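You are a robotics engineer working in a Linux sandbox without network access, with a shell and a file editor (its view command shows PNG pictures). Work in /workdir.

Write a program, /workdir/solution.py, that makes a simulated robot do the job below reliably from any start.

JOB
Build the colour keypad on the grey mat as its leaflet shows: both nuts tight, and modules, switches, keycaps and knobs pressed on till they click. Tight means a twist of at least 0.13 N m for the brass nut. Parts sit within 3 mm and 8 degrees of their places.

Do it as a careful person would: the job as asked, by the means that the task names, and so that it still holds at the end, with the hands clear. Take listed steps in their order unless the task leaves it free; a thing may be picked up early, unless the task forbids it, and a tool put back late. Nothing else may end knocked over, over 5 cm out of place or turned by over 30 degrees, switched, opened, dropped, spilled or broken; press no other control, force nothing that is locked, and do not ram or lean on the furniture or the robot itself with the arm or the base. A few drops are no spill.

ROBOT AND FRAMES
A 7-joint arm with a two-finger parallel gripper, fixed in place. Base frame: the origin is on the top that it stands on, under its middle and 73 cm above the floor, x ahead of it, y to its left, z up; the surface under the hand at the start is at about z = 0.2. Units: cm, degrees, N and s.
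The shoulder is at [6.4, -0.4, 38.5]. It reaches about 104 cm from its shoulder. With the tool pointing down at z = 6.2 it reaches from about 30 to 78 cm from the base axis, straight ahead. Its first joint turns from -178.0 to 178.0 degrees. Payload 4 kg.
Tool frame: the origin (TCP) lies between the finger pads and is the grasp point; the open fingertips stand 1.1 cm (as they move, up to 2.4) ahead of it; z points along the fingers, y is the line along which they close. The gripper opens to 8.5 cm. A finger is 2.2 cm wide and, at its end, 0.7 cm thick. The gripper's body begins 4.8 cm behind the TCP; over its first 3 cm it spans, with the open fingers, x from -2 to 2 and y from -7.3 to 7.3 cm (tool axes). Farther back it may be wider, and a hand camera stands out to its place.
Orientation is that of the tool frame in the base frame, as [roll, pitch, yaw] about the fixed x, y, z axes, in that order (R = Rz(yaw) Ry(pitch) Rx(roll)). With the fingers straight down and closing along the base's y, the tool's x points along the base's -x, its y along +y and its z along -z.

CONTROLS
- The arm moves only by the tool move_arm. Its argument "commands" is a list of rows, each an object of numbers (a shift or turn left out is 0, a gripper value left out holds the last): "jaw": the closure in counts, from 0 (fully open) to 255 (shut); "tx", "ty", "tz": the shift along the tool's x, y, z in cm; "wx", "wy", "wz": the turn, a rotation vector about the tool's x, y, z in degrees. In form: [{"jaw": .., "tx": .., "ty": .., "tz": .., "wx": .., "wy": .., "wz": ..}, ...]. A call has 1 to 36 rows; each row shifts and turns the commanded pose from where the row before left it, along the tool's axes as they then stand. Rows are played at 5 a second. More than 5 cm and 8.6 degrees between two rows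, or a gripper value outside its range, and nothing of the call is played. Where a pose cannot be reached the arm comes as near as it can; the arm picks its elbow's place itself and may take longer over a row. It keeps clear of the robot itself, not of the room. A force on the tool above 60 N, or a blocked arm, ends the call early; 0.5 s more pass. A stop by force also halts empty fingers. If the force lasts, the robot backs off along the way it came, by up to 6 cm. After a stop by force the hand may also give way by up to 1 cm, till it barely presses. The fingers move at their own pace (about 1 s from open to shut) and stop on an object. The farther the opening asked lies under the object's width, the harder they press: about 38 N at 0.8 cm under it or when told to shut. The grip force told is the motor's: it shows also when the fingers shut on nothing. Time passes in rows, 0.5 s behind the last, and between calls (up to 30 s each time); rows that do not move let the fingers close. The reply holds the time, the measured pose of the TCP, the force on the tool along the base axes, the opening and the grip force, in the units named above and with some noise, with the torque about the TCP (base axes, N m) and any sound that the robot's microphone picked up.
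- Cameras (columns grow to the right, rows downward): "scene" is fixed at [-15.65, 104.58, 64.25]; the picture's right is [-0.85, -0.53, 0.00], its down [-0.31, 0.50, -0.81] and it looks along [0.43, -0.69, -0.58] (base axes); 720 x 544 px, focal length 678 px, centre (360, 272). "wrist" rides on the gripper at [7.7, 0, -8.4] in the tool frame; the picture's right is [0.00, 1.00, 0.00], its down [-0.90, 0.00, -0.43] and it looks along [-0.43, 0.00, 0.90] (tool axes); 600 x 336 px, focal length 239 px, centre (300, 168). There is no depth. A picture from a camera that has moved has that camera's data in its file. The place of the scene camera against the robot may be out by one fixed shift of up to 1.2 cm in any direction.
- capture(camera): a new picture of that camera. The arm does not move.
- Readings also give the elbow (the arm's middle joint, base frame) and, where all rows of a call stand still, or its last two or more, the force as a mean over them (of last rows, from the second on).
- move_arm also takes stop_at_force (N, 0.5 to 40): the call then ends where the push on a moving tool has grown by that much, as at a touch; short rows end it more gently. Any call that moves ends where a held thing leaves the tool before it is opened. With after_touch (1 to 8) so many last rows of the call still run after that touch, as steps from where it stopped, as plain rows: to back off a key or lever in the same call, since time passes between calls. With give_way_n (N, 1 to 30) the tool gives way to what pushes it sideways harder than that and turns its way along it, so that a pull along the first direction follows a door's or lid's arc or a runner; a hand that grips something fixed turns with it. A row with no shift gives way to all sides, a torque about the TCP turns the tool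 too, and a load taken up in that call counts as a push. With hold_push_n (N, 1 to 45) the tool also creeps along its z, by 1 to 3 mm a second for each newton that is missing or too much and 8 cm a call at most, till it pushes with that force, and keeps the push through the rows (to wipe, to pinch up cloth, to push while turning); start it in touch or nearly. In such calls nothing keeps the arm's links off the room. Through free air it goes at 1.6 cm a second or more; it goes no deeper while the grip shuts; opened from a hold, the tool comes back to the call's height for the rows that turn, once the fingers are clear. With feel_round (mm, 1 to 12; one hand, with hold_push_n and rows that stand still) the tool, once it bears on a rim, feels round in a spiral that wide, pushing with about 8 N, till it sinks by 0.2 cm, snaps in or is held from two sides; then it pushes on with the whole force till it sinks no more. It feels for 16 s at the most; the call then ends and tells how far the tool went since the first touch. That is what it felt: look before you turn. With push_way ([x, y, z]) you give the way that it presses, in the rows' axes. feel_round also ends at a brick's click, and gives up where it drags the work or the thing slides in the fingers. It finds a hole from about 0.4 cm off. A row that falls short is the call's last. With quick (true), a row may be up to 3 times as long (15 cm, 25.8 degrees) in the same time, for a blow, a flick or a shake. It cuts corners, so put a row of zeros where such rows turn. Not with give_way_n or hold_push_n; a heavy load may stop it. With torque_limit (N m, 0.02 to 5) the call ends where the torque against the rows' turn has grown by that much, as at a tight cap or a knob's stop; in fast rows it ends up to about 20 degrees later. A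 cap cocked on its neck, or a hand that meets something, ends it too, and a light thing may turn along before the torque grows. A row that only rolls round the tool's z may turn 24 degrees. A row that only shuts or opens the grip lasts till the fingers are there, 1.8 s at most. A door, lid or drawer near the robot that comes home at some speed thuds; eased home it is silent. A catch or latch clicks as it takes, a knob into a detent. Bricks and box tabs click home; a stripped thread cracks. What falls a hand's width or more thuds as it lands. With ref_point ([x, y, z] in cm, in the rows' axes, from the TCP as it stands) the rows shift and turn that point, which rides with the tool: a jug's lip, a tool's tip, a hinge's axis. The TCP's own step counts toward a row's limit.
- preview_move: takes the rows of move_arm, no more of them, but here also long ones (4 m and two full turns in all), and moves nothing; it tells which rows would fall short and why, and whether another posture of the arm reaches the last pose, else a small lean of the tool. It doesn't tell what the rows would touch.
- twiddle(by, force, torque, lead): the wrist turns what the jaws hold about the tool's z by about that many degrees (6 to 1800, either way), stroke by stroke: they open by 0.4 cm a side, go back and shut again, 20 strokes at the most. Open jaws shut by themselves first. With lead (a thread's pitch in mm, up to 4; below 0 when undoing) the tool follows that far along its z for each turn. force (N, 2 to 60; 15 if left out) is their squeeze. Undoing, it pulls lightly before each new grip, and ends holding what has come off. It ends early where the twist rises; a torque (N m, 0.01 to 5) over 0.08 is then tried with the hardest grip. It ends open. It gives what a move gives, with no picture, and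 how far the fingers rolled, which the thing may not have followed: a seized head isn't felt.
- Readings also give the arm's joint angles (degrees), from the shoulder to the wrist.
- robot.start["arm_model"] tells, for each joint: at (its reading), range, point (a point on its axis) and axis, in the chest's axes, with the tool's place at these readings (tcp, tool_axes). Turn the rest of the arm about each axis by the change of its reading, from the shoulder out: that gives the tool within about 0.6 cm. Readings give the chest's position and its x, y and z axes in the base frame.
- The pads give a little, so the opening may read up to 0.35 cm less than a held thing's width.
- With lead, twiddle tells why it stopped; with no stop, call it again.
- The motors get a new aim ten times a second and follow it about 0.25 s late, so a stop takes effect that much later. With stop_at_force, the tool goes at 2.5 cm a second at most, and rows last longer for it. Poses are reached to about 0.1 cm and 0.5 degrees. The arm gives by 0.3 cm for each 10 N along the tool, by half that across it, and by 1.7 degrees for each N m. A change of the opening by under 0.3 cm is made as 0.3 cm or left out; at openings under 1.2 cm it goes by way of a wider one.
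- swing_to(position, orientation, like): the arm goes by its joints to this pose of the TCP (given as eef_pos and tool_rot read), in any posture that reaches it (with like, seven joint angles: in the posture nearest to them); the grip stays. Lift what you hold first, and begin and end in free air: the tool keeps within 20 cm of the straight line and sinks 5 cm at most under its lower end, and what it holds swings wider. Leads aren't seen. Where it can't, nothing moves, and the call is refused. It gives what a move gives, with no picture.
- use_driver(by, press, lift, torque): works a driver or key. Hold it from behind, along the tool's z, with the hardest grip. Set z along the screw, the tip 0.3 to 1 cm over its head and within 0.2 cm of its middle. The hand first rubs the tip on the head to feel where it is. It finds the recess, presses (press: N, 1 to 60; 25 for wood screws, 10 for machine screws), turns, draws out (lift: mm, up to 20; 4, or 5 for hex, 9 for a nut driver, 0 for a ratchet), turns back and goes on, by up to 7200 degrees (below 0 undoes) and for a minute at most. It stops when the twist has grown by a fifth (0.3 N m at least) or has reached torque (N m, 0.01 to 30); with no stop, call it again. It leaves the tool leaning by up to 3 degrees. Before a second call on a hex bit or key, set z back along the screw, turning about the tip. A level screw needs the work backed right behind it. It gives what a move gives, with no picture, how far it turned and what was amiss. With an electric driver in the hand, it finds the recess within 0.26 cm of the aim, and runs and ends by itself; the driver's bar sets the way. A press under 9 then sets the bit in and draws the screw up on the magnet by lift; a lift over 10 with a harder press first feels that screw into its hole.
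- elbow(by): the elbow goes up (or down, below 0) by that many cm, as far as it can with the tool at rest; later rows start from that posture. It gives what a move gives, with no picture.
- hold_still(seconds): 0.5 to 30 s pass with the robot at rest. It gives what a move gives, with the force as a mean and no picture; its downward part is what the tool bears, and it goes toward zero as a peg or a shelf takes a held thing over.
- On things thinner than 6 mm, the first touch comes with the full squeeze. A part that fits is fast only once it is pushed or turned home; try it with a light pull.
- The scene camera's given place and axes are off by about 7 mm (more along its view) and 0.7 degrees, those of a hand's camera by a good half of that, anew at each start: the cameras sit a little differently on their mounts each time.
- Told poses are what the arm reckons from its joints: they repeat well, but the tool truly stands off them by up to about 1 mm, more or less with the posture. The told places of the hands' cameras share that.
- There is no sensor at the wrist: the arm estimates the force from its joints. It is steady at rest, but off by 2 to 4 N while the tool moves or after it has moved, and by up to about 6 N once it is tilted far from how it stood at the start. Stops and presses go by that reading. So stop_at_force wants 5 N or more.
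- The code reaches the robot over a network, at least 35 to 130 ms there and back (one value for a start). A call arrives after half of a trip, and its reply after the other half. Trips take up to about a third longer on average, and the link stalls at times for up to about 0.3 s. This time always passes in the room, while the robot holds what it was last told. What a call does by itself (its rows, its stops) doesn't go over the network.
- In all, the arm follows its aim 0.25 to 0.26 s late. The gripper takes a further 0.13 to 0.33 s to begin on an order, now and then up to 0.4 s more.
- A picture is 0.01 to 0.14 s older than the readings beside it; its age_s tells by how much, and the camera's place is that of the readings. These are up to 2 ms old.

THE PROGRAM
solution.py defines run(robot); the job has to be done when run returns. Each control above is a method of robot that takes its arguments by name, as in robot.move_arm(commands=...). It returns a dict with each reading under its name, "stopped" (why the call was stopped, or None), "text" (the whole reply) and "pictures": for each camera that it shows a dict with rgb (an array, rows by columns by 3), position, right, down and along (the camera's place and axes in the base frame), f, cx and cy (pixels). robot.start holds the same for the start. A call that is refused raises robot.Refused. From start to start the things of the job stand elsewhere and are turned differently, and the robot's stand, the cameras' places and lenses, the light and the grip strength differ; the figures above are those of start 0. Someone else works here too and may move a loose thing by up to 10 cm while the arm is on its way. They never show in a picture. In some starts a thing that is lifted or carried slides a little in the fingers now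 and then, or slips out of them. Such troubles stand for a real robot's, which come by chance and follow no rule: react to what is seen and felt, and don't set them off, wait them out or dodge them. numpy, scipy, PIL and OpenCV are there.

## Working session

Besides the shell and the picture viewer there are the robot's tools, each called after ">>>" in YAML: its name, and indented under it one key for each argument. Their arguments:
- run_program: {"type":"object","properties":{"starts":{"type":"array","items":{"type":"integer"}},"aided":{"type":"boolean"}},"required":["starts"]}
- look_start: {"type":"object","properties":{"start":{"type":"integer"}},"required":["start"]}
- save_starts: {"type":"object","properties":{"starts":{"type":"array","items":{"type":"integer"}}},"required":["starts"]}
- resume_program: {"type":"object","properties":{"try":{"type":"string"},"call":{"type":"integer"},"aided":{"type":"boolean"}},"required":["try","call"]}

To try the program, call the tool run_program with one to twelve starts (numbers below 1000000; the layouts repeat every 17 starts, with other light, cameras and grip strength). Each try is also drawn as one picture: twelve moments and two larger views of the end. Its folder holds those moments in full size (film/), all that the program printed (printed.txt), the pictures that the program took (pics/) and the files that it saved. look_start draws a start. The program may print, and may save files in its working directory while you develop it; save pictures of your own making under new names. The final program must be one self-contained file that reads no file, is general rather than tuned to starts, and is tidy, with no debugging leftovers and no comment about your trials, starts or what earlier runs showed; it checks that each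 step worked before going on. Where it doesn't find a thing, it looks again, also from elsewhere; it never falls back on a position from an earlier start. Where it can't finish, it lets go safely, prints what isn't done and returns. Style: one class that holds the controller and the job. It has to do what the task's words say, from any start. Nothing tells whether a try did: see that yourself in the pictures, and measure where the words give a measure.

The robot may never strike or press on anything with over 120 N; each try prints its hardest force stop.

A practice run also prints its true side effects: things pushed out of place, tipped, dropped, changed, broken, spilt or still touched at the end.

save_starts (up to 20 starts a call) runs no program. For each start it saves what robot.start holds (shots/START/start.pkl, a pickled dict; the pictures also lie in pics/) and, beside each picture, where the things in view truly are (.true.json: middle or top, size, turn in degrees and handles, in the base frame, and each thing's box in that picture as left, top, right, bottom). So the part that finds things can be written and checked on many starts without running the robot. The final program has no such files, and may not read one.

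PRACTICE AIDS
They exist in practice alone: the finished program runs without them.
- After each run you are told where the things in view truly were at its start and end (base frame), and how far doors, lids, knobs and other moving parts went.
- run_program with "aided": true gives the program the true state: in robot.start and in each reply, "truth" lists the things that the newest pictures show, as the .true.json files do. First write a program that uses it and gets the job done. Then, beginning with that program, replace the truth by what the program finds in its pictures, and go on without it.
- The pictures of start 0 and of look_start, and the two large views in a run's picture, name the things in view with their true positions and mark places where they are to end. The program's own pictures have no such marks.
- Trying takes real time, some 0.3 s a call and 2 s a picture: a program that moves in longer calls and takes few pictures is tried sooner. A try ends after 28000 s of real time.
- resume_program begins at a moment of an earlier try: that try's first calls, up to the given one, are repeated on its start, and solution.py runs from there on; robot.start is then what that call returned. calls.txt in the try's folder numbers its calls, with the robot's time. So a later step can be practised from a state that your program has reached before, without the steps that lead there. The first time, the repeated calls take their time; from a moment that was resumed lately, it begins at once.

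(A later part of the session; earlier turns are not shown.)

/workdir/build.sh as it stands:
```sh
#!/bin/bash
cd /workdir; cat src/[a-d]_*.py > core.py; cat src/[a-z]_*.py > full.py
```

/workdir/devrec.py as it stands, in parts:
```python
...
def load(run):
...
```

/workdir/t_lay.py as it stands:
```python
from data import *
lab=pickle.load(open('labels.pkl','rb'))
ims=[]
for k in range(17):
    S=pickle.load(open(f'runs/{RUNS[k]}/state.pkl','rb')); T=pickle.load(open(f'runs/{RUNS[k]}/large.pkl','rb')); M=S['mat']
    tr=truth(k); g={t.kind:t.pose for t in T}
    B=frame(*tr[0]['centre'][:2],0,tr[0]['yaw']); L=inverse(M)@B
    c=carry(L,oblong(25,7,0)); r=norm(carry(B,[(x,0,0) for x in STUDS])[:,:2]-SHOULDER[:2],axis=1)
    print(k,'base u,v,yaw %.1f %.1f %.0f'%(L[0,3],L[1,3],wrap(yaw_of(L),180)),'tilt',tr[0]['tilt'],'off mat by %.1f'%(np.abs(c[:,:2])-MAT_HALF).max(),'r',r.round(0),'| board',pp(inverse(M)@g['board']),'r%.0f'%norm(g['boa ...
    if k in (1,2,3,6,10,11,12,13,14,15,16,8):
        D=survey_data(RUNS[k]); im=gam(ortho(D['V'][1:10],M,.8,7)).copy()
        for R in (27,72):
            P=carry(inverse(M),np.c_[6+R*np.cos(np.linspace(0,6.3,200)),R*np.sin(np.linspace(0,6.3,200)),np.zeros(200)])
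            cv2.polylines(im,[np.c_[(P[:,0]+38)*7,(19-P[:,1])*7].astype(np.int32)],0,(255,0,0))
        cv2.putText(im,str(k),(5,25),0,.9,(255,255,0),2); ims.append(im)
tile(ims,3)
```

View /workdir/start0/pics/000_scene.png

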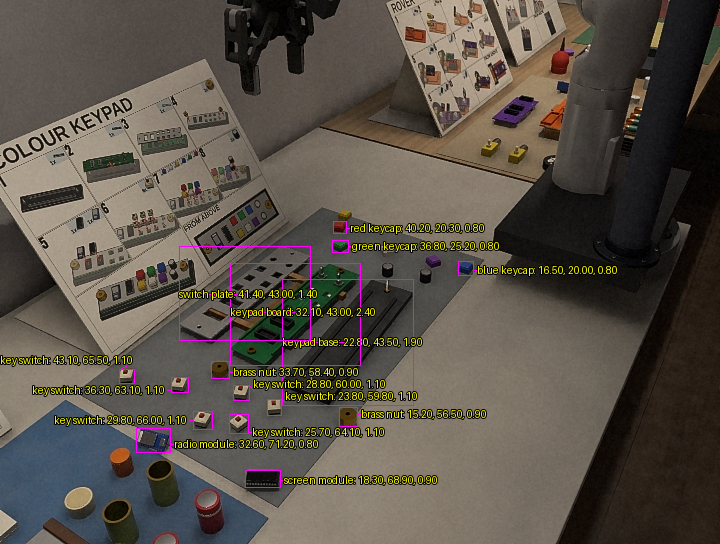

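```bash
cd /workdir && ./build.sh && python t_lay.py && cat runs/016_start4/log.txt | cut -c1-260 | tail -45
```

```text
0 base u,v,yaw -0.7 -8.3 4 tilt 0 off mat by -3.4 r [57. 37.] | board (-0.01,1.03,1.00 y-0.2 t0.0) r50 | plate (0.04,10.28,1.00 y0.1 t0.0) r56
1 base u,v,yaw -0.7 -10.1 -0 tilt 0 off mat by -2.4 r [39. 60.] | board (5.09,3.62,1.00 y2.5 t0.0) r60 | plate (-0.51,10.31,1.00 y0.1 t0.0) r59
2 base u,v,yaw 3.8 -14.4 53 tilt 1 off mat by 10.5 r [32. 41.] | board (26.02,6.89,0.00 y18.9 t0.0) r31 | plate (-2.45,10.84,1.00 y0.0 t0.0) r52
3 base u,v,yaw -1.9 -16.0 -66 tilt 1 off mat by 12.8 r [40. 51.] | board (-0.57,1.06,1.00 y-0.3 t0.0) r48 | plate (0.15,9.28,1.00 y-0.7 t0.0) r51
4 base u,v,yaw -0.7 -10.0 0 tilt 0 off mat by -2.5 r [52. 33.] | board (-1.08,1.62,1.00 y-0.7 t0.0) r48 | plate (-0.57,10.26,1.00 y-0.1 t0.0) r54
5 base u,v,yaw -0.1 -8.4 5 tilt 0 off mat by -3.0 r [47. 31.] | board (-0.56,0.98,1.00 y-0.1 t0.0) r45 | plate (-0.66,10.79,1.00 y-2.4 t0.0) r53
6 base u,v,yaw -2.8 -12.3 -26 tilt 0 off mat by 4.9 r [33. 55.] | board (-4.02,1.55,1.00 y1.7 t0.0) r51 | plate (-0.39,10.36,1.00 y0.1 t0.0) r54
7 base u,v,yaw 1.3 -10.4 -1 tilt 0 off mat by -1.9 r [55. 35.] | board (4.88,1.71,1.00 y0.1 t0.0) r47 | plate (0.63,10.26,1.00 y0.2 t0.0) r56
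8 base u,v,yaw 1.5 -8.7 -3 tilt 0 off mat by -3.1 r [54. 34.] | board (0.45,1.37,1.00 y1.4 t0.0) r50 | plate (-3.19,10.43,1.00 y2.5 t0.0) r59
9 base u,v,yaw 0.6 -7.9 2 tilt 0 off mat by -4.2 r [55. 36.] | board (-2.65,2.60,1.00 y1.1 t0.0) r53 | plate (-0.57,10.29,1.00 y-0.1 t0.0) r56
10 base u,v,yaw -0.4 -10.0 -0 tilt 0 off mat by -2.5 r [56. 36.] | board (24.36,8.21,0.00 y-167.8 t0.0) r38 | plate (-0.50,10.35,1.00 y0.1 t0.0) r56
11 base u,v,yaw -1.2 -16.1 39 tilt 1 off mat by 10.7 r [29. 37.] | board (-0.60,1.05,1.00 y-0.1 t0.0) r42 | plate (-0.57,10.29,1.00 y-0.1 t0.0) r49
12 base u,v,yaw 0.1 -9.7 -2 tilt 0 off mat by -2.3 r [50. 30.] | board (-1.82,-0.51,1.00 y179.3 t0.0) r46 | plate (-0.55,10.24,1.00 y0.2 t0.0) r52
13 base u,v,yaw -0.6 -9.8 -0 tilt 0 off mat by -2.7 r [43. 25.] | board (-0.59,1.02,1.00 y-0.3 t0.0) r40 | plate (-0.31,9.69,1.00 y-3.3 t0.0) r46
14 base u,v,yaw 1.3 -16.3 84 tilt 1 off mat by 13.1 r [40. 37.] | board (-0.55,1.04,1.00 y-0.1 t0.0) r46 | plate (-0.65,8.95,1.00 y-2.3 t0.0) r51
15 base u,v,yaw 2.7 -16.2 -65 tilt 1 off mat by 13.0 r [37. 48.] | board (0.55,1.03,1.00 y-0.1 t0.0) r48 | plate (0.57,10.30,1.00 y0.0 t0.0) r53
16 base u,v,yaw -0.4 -9.7 2 tilt 0 off mat by -2.4 r [43. 25.] | board (0.05,0.37,1.00 y0.3 t0.0) r39 | plate (-0.55,10.26,1.00 y0.1 t0.0) r47
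fingers rolled: 1.0
strokes: 2
stopped: the twist at the wrist rose to the torque asked for
#92 capture 
keypad 0.73 (-0.09,-0.01,2.20 y-0.1 t0.0) [([53.0, 23.1, 3.4], 130.0, [2.7, 4.1])]
#93 move1  [53.02, 23.09, 5.78] [179.9, -0.6, -4.9] F [2.1, 1.6, 0.5] Tz 0.04 w 2.03 30.0   j [28, 55, 3, 91, -4, 34, -28] t342.4 r247
#94 move5 {'hold_push_n': 15} [53.03, 23.1, 5.77] [179.9, -0.6, -4.9] F [-3.1, -1.4, 14.4] Tz -0.01 w 2.03 29.9   j [28, 55, 3, 91, -4, 34, -28] t344.0 r249
#95 hold0 {'seconds': 1} [53.03, 23.09, 5.77] [179.9, -0.6, -4.9] F [-2.6, -1.2, 13.7] Tz 0.0 w 2.03 30.0   j [28, 55, 3, 91, -4, 34, -28] t345.6 r252
[-0.23, 0.28, 0.0]
#96 move3  [53.04, 23.09, 5.75] [179.8, -0.6, -6.2] F [-3.3, -0.9, 14.2] Tz 0.07 w 2.03 30.0   j [28, 55, 4, 91, -4, 34, -29] t346.8 r253
[-0.23, 0.23, 0.07]
#97 capture 
keypad 0.77 (-0.09,-0.01,2.20 y-0.1 t0.0) [([53.0, 23.1, 3.4], 130.0, [2.7, 4.1])]
#98 move3  [53.06, 23.09, 5.73] [179.8, -0.6, -7.4] F [-3.6, -1.2, 13.9] Tz 0.04 w 2.03 29.8   j [29, 55, 4, 91, -5, 34, -30] t348.2 r256
[-0.2, 0.12, 0.04]
#99 capture 
keypad 0.78 (-0.09,0.01,2.20 y0.0 t0.0) [([53.0, 23.1, 3.4], 130.0, [2.7, 4.1])]
#100 move3  [53.05, 23.1, 5.74] [179.7, -0.6, -9.0] F [-3.0, -1.9, 14.8] Tz 0.08 w 2.03 29.4   j [29, 55, 4, 91, -5, 34, -31] t349.5 r259
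[-0.36, 0.27, 0.08]
#101 capture 
keypad 0.8 (-0.07,-0.03,2.20 y0.0 t0.0) [([53.0, 23.1, 3.4], 129.0, [2.7, 4.1])]
#102 move3  [53.06, 23.09, 5.71] [180.0, -0.7, -10.5] F [-2.1, -1.5, 12.5] Tz 0.14 w 2.03 29.9   j [29, 55, 4, 91, -6, 34, -32] t351.2 r262
[-0.34, 0.04, 0.14]
#103 capture 
keypad 0.78 (-0.07,-0.04,2.20 y-0.1 t0.0) [([53.0, 23.1, 3.4], 129.0, [2.7, 4.1])]
#104 move3  [53.06, 23.09, 5.7] [179.9, -0.9, -11.8] F [-2.7, -0.8, 11.3] Tz 0.13 w 2.06 29.9   j [29, 55, 5, 91, -6, 34, -33] t352.5 r265
[-0.28, -0.2, 0.13]
#105 capture 
keypad 0.8 (-0.07,-0.03,2.20 y0.1 t0.0) [([53.0, 23.1, 3.4], 129.0, [2.7, 4.1])]
#106 move3  [53.08, 23.06, 5.67] [179.9, -0.8, -13.4] F [-2.1, -1.1, 11.8] Tz 0.14 w 2.06 29.7   j [30, 55, 5, 91, -7, 34, -34] t353.9 r267
[-0.33, 0.13, 0.14]
#107 capture 
keypad 0.78 (-0.06,-0.00,2.20 y0.1 t0.0) [([53.0, 23.1, 3.4], 128.0, [2.7, 4.1])]
#108 move3  [53.09, 23.06, 5.65] [179.9, -0.9, -14.8] F [-1.4, -2.1, 9.4] Tz 0.17 w 2.06 29.9   j [30, 55, 6, 91, -7, 34, -35] t355.2 r270
[-0.25, -0.06, 0.17]
#109 capture 
keypad 0.78 (-0.07,-0.01,2.20 y-0.0 t0.0) [([53.0, 23.1, 3.4], 128.0, [2.7, 4.1])]
#110 move3  [53.11, 23.05, 5.63] [179.9, -0.6, -16.5] F [-1.2, -2.4, 10.3] Tz 0.11 w 2.06 29.8   j [30, 55, 6, 91, -8, 34, -36] t356.6 r272
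[-0.15, 0.21, 0.11]
#111 capture 
keypad 0.8 (-0.07,-0.01,2.20 y0.0 t0.0) [([53.0, 23.1, 3.4], 128.0, [2.7, 4.1])]
#112 move1  [53.1, 23.05, 5.63] [179.9, -0.5, -16.5] F [1.2, 0.1, -0.9] Tz -0.04 w 2.97 0.1   j [30, 55, 6, 91, -8, 34, -36] t358.8 r276
#113 move3  [53.01, 23.09, 9.05] [179.9, -0.6, -16.5] F [3.0, 1.3, 1.6] Tz -0.07 w 2.97 0.0   j [30, 51, 6, 91, -8, 38, -37] t360.0 r276
#114 capture 
keypad 0.83 (-0.08,0.03,2.20 y0.0 t0.0) [([53.0, 23.1, 3.4], 128.0, [2.7, 4.1])]
```

View /workdir/v/a.png

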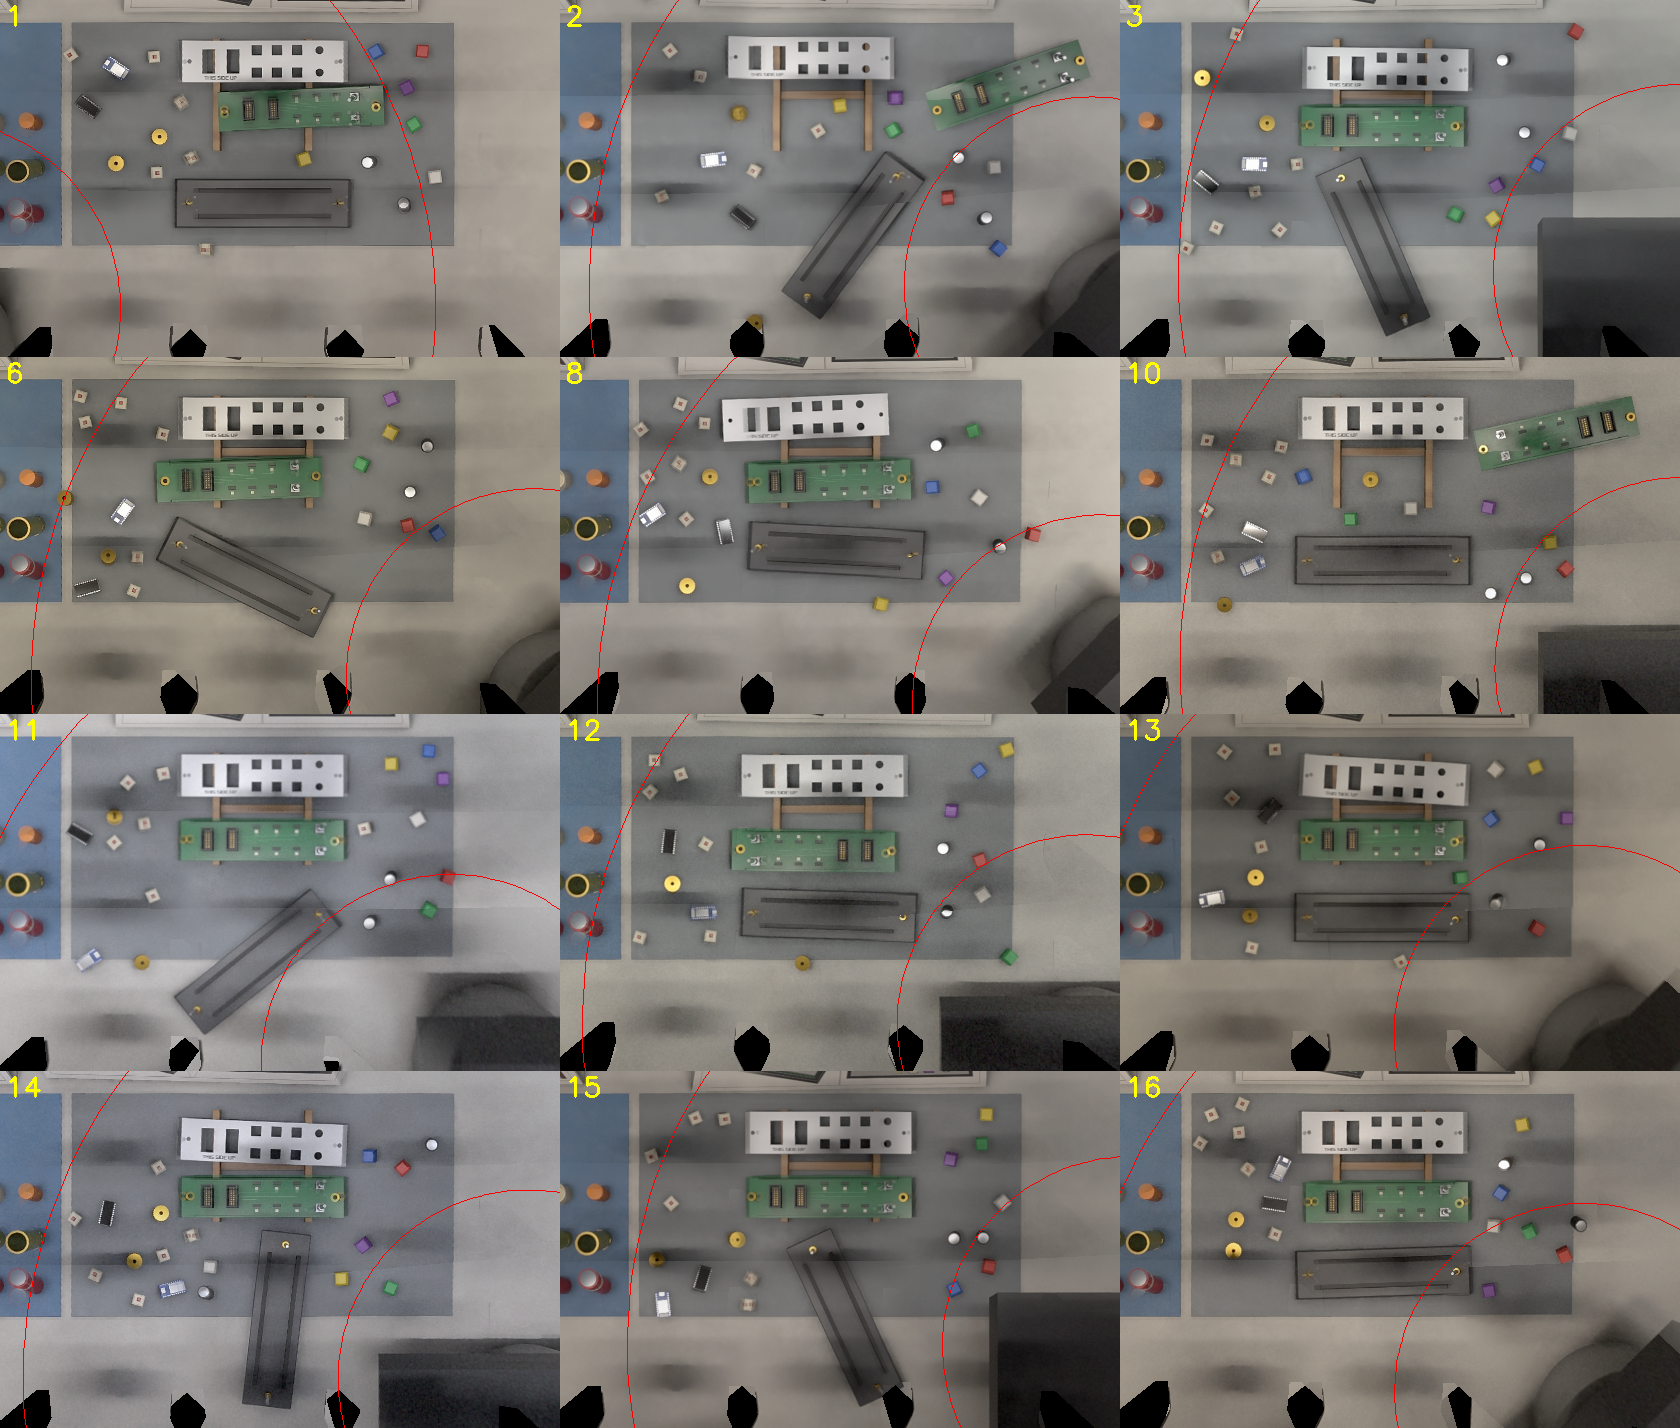

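```bash
cd /workdir && for r in 011 012 013; do grep -hE "^(base|under|inhand|placed|ok|picked|keypad)" runs/${r}_start4/log.txt | cut -c1-150; echo; done; grep -hE "^(inhand|keypad|ok|placed)" runs/015_start4/log.txt | cut -c1-120 | tail -22; python - <<'E'
import pickle
s=pickle.load(open('shots/4/start.pkl','rb'))
print([ (j['range']) for j in s['arm_model']['joints']] if 'joints' in s['arm_model'] else s['arm_model'])
E
grep -h "left the tool" runs/01[1247]_start4/log.txt | cut -c1-330
```

```text
base 0.7375616045091603 (45.28,15.44,0.20 y44.9 t0.0)
picked board (np.float64(0.0), 0, np.float64(0.8285166030561264))
inhand board 0.73 0.68 d [-0.05 -0.01  0.08] [0.11 0.1  0.16]
under 0.44 (0.04,0.10,-0.00 y-0.2 t0.0)
inhand board 0.74 0.65 d [-0.04 -0.01  0.07] [-0.03  0.27  0.21]
under 0.42 (0.03,-0.01,-0.00 y0.3 t0.0)
under both 0.44 (0.05,0.04,0.00 y0.1 t0.0)
ok True err [-0.02 -0.02  0.04  0.1  -0.14  0.07]
placed 0.603743663956562 (0.02,0.05,1.51 y0.3 t0.8)
picked plate (np.float64(0.0), 0, np.float64(0.528632299243663))


inhand plate 0.89 0.83 d [-0.05 -0.01  0.06] [-0.27  0.09 -0.09]
ok True err [0.02 0.01 0.55 0.09 0.1  0.06]
placed 0.872384048088486 (-0.03,0.06,2.21 y0.1 t0.5)
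picked nut (0, np.float64(1.316301081654948))
inhand nut 0.55 0.55 d [ 0.08 -0.   -0.01] [-0.07 -0.46 -0.01]
keypad 0.8028428624977874 (-0.08,-0.05,2.20 y-0.1 t0.0)
ok False err [-0.03 -0.04  0.73  0.    0.14 -0.21]

placed 0.8682946408293245 (0.01,-0.03,2.23 y-0.1 t0.4)
inhand nut 0.56 0.56 d [ 0.09 -0.   -0.01] [-0.04 -0.62 -0.  ]
keypad 0.734128004405353 (-0.08,-0.04,2.20 y-0.1 t0.0)
ok False err [-0.03 -0.06  0.7   0.    0.14  0.1 ]
keypad 0.86 (-0.11,-0.04,2.20 y-0.1 t0.0) [([53.0, 23.1, 3.8], 10.0, [3.1, 4.5])]
keypad 0.86 (-0.12,-0.03,2.20 y-0.1 t0.0) [([53.0, 23.1, 3.8], 71.0, [3.1, 4.5])]
keypad 0.87 (-0.12,-0.03,2.20 y-0.1 t0.0) [([53.0, 23.1, 3.7], 132.0, [3.0, 4.4])]
keypad 0.86 (-0.14,-0.02,2.20 y-0.0 t0.0) [([53.0, 23.1, 3.6], -169.0, [2.9, 4.3])]
keypad 0.87 (-0.13,-0.02,2.20 y-0.1 t0.0) [([53.0, 23.1, 3.6], -109.0, [2.9, 4.3])]
keypad 0.82 (-0.14,-0.02,2.20 y-0.1 t0.0) [([53.0, 23.1, 3.5], -109.0, [2.8, 4.2])]
inhand screen 0.66 0.49 d [-0.29 -0.    0.14] [-0.05 -3.62  0.02]
keypad 0.8340443228118536 (-0.04,-0.02,2.20 y-0.0 t0.0)
ok False err [ 0.01  0.07  0.7  -0.14  0.14  0.12]
inhand switch 0.5 0.21 d [-0.09 -0.01 -0.01] [-0.23 -1.13 -0.03]
keypad 0.7894668865903439 (0.04,-0.02,2.20 y0.2 t0.0)
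ok False err [ 0.01  0.01  0.12  0.21  0.07 -0.02]
inhand red 0.45 0.56 d [-0.07 -0.01  0.06] [-0.07 -1.37  0.01]
keypad 0.7824989300035184 (-0.02,-0.03,2.20 y0.3 t0.0)
ok False err [ 0.06  0.05  0.42 -0.14 -0.    0.12]
inhand knob 0.9 0.8 d [-0.06 -0.01  0.03] [-0.05 -1.13 -0.  ]
keypad 0.8127812510824701 (-0.07,-0.06,2.20 y0.3 t0.0)
ok False err [ 0.03 -0.02  0.23  0.14  0.    0.15]
{'at': [14.2, 32.24, 50.51, 83.68, -25.11, 75.91, -142.02], 'range': [[-175.0, 175.0], [-126.0, 126.0], [-175.0, 175.0], [2.0, 145.0], [-175.0, 175.0], [-117.0, 117.0], [-175.0, 175.0]], 'point': [[6.0, 0.0, -12.83], [6.13, -0.52, 0.0], [17.17, 1.61, 17.8], [28.35, 4.86, 35.33], [44.57, -7.11, 29.98], [52.67, -13.43, 27.4], [52.67, -13.41, 10.65]], 'axis': [[0.0, 0.0, 1.0], [-0.2454, 0.9694, 0.0], [-0.5171, -0.1309, -0.8458], [0.4768, 0.7767, -0.4117], [-0.7635, 0.598, 0.244], [0.6166, 0.7873, -0.0001], [0.0005, -0.0003, 1.0]], 'slides': [False, False, False, False, False, False, False], 'tcp': [52.66, -13.4, -3.55], 'tool_axes': [[-1.0, 0.0015, 0.0005], [0.0015, 1.0, 0.0003], [-0.0005, 0.0003, -1.0]]}
#57 move11  [43.95, 16.62, 8.93] [179.7, 0.1, 44.8] F [1.1, -1.1, -1.2] Tz -0.14 w 3.92 0.0 stopped in row 8: the held thing left the tool; the commanded pose is now the measured one {'stopped in row 8': 'the held thing left the tool; the commanded pose is now the measured one'} j [16, 45, -10, 113, 19, 24, 4] t107.4 r79
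#56 move10  [45.2, 15.38, 7.32] [179.9, 0.1, 45.3] F [0.1, -1.3, 0.0] Tz -0.06 w 4.3 0.1 stopped in row 8: the held thing left the tool; the commanded pose is now the measured one  j [14, 47, -10, 112, 20, 23, 6] t107.3 r10
#55 move4  [59.66, 1.02, 8.04] [-179.9, 0.1, 44.8] F [1.4, 1.4, -0.2] Tz -0.12 w 4.3 0.0 stopped in row 4: the held thing left the tool; the commanded pose is now the measured one  j [-8, 55, -16, 87, 20, 41, 28] t105.3 r13
```

```bash
cd /workdir && grep -hE "^#" runs/015_start4/log.txt | cut -c1-210 | sed -e 's/ j \[.*\] t/ t/' | tail -88 | head -50; python - <<'E'
import json
t=json.load(open('shots/4/pics/000_scene.true.json'))
print(t.keys()); 
for x in t['things'][:6]: print(x)
E
```

```text
#107 move1  [74.85, 18.2, 5.52] [180.0, -0.3, -40.0] F [1.6, 0.6, 2.3] Tz 0.0 w 4.93 0.0   t252.4 r169
#108 move6 {'stop_at_force': 9.0} [74.76, 18.14, 3.1] [179.9, -0.2, -40.1] F [2.2, 0.2, 2.5] Tz -0.05 w 4.93 0.0   t254.2 r169
#109 move1  [74.76, 18.14, 3.12] [179.9, -0.2, -40.0] F [2.5, 0.3, 2.5] Tz -0.01 w 3.6 29.8   t255.6 r170
#110 move4  [74.7, 18.11, 8.54] [179.9, -0.2, -40.1] F [0.1, 0.1, -0.5] Tz -0.05 w 3.6 30.0   t257.1 r171
#111 move15  [48.12, 18.35, 8.06] [-180.0, 0.0, 44.4] F [1.2, -0.7, 0.2] Tz -0.04 w 3.6 30.1   t260.7 r174
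#112 capture 
#113 move1  [48.17, 18.42, 6.04] [-180.0, 0.0, 44.4] F [2.0, 1.0, 3.0] Tz -0.08 w 3.6 29.2   t261.7 r176
#114 swin0  [48.17, 18.41, 6.06] [-180.0, 0.0, 44.9] F [2.7, 0.7, 3.1] Tz -0.07 w 3.6 29.7   t262.6 r178
#115 swin0  [48.17, 18.41, 6.06] [-180.0, 0.0, 44.9] F [2.7, 0.7, 3.1] Tz -0.06 w 3.6 30.0   t263.4 r179
#116 swin0  [48.17, 18.41, 6.06] [-180.0, 0.0, 44.9] F [2.7, 0.6, 3.1] Tz -0.07 w 3.6 29.9   t264.2 r180
#117 move21 {'stop_at_force': 5} [48.23, 18.48, 5.77] [-180.0, 0.0, 44.9] F [1.5, 2.2, 3.9] Tz 0.0 w 3.6 29.3 stopped in row 11: TOUCH  t267.0 r184
#118 capture 
#119 move5 {'hold_push_n': 8} [48.27, 18.47, 5.72] [-180.0, -0.1, 44.9] F [0.5, 2.8, 7.9] Tz -0.03 w 3.6 29.5   t268.8 r187
#120 move5 {'hold_push_n': 14} [48.26, 18.49, 5.54] [180.0, -0.2, 44.9] F [0.6, 1.6, 12.9] Tz -0.04 w 3.6 29.6   t270.4 r190
#121 move5 {'hold_push_n': 20} [48.27, 18.49, 5.14] [179.9, -0.2, 44.9] F [0.6, -0.3, 19.6] Tz -0.12 w 3.6 30.2  {'heard': 'snap'} t272.0 r193
#122 move5 {'hold_push_n': 28} [48.28, 18.5, 5.14] [179.9, -0.2, 44.9] F [-1.6, -1.4, 27.9] Tz -0.13 w 3.6 30.3   t273.6 r195
#123 capture 
#124 move5 {'hold_push_n': 2} [48.21, 18.43, 5.16] [180.0, -0.1, 44.8] F [4.1, 0.9, 2.0] Tz -0.1 w 3.6 29.4   t275.4 r198
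#125 move1  [48.21, 18.43, 5.16] [180.0, -0.1, 44.8] F [3.6, 0.8, 2.1] Tz -0.08 w 4.27 0.2   t276.9 r200
#126 move3  [48.23, 18.36, 9.17] [180.0, -0.1, 44.8] F [1.5, 1.4, 2.1] Tz -0.04 w 4.27 0.1   t278.1 r201
#127 capture 
#128 move8  [69.78, 23.88, 8.71] [180.0, 0.2, 38.7] F [0.8, 0.1, 0.9] Tz -0.04 w 2.87 0.0   t280.5 r202
#129 capture 
#130 move1  [69.71, 23.97, 5.55] [-180.0, 0.2, 39.2] F [3.6, 1.5, -0.3] Tz -0.01 w 2.87 0.1   t282.5 r204
#131 move6 {'stop_at_force': 9.0} [69.71, 23.99, 3.36] [-180.0, 0.2, 39.2] F [1.4, -0.2, 0.6] Tz -0.06 w 2.87 0.1   t284.4 r205
#132 move1  [69.72, 24.0, 3.4] [-180.0, 0.1, 39.2] F [1.4, -0.1, 1.2] Tz -0.06 w 1.57 30.1   t285.8 r206
#133 move4  [69.71, 23.97, 8.73] [-180.0, 0.2, 39.2] F [0.5, -1.7, 1.0] Tz -0.06 w 1.57 29.7   t287.2 r207
#134 move11  [46.88, 14.89, 8.4] [-179.8, 0.0, 44.5] F [1.4, -0.1, 1.5] Tz -0.13 w 1.57 30.2   t290.0 r209
#135 capture 
#136 move1  [46.87, 14.94, 6.16] [-179.8, 0.0, 45.0] F [3.4, 1.1, 1.9] Tz 0.02 w 1.57 30.0   t291.0 r210
#137 swin0  [46.87, 14.93, 6.2] [-179.8, 0.0, 45.0] F [3.5, 1.1, 1.8] Tz 0.01 w 1.57 29.6   t291.8 r210
#138 move17 {'stop_at_force': 5} [46.87, 14.91, 5.52] [-179.8, 0.0, 45.0] F [2.0, 1.6, 3.3] Tz -0.15 w 1.57 30.0 stopped in row 15: TOUCH  t295.4 r215
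#139 capture 
#140 move5 {'hold_push_n': 8} [46.88, 14.92, 5.5] [-179.8, 0.0, 45.0] F [0.9, 1.0, 7.7] Tz -0.15 w 1.57 30.3   t297.2 r219
#141 move5 {'hold_push_n': 14} [46.91, 14.89, 5.45] [-179.8, 0.0, 45.0] F [-0.6, 0.6, 14.1] Tz -0.15 w 1.57 30.2   t298.8 r222
#142 move5 {'hold_push_n': 20} [46.91, 14.91, 5.36] [-179.7, 0.1, 45.0] F [-1.6, 0.1, 19.2] Tz -0.1 w 1.57 29.8  {'heard': 'snap'} t300.4 r224
#143 move5 {'hold_push_n': 28} [46.97, 14.88, 5.32] [-179.9, -0.1, 45.0] F [-2.5, -1.9, 29.4] Tz -0.12 w 1.57 29.8   t302.0 r227
#144 capture 
#145 move5 {'hold_push_n': 2} [46.89, 14.92, 5.39] [-179.9, 0.0, 45.0] F [3.2, 1.0, 1.7] Tz -0.06 w 1.57 30.1   t303.8 r231
#146 move1  [46.9, 14.93, 5.39] [-179.9, 0.0, 45.0] F [2.8, 1.5, 2.9] Tz -0.03 w 2.24 0.1   t305.0 r232
#147 move3  [46.82, 14.89, 9.4] [-179.9, 0.0, 45.0] F [1.5, 2.2, -0.8] Tz 0.0 w 2.24 0.0   t306.2 r232
#148 capture 
#149 move8  [36.55, -2.69, 8.74] [-180.0, 0.0, 26.2] F [2.3, -0.4, -0.9] Tz -0.04 w 3.15 0.0   t308.5 r234
#150 capture 
#151 move1  [36.48, -2.66, 5.02] [-179.9, 0.2, 24.4] F [0.7, 1.1, 0.4] Tz -0.03 w 3.15 0.0   t309.6 r235
#152 move6 {'stop_at_force': 9.0} [36.5, -2.65, 2.85] [-180.0, 0.1, 24.4] F [1.2, 1.6, 0.5] Tz -0.03 w 3.15 0.1   t311.4 r236
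#153 move1  [36.51, -2.65, 2.88] [-180.0, 0.1, 24.4] F [1.2, 1.3, 1.3] Tz 0.01 w 1.78 29.9   t312.8 r237
#154 move4  [36.45, -2.63, 8.78] [-180.0, 0.1, 24.4] F [3.0, 0.1, 1.5] Tz -0.14 w 1.78 29.7   t314.2 r238
#155 move9  [46.9, 14.95, 8.92] [179.9, 0.3, 44.8] F [-0.2, 0.6, 0.2] Tz -0.01 w 1.78 29.6   t316.6 r241
#156 capture 
dict_keys(['time_s', 'things'])
{'name': 'keypad base', 'centre': [45.3, 15.5, 1.9], 'size': [25.0, 7.0, 3.3], 'yaw': -135.0, 'tilt': 0, 'foot_top_z': [0.2, 3.5], 'box': [258, 257, 409, 411]}
{'name': 'keypad board', 'centre': [53.9, 7.6, 2.4], 'size': [23.6, 5.8, 2.3], 'yaw': -136.0, 'tilt': 0, 'foot_top_z': [1.2, 3.5], 'box': [189, 231, 331, 361]}
{'name': 'switch plate', 'centre': [59.7, 1.1, 1.4], 'size': [23.6, 5.8, 0.3], 'yaw': -135.0, 'tilt': 0, 'foot_top_z': [1.2, 1.5], 'box': [142, 206, 284, 328]}
{'name': 'brass nut', 'centre': [62.4, 24.5, 0.9], 'size': [2.1, 2.1, 1.4], 'yaw': 162.0, 'tilt': 0, 'foot_top_z': [0.2, 1.6], 'box': [202, 399, 222, 419]}
{'name': 'brass nut', 'centre': [45.1, 24.5, 0.8], 'size': [2.1, 2.1, 1.4], 'yaw': 53.0, 'tilt': 11, 'foot_top_z': [-0.1, 1.7], 'box': [345, 374, 363, 393]}
{'name': 'radio module', 'centre': [62.6, 32.5, 0.9], 'size': [1.9, 3.6, 1.3], 'yaw': -10.0, 'tilt': 0, 'foot_top_z': [0.2, 1.5], 'box': [206, 453, 226, 486]}
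```

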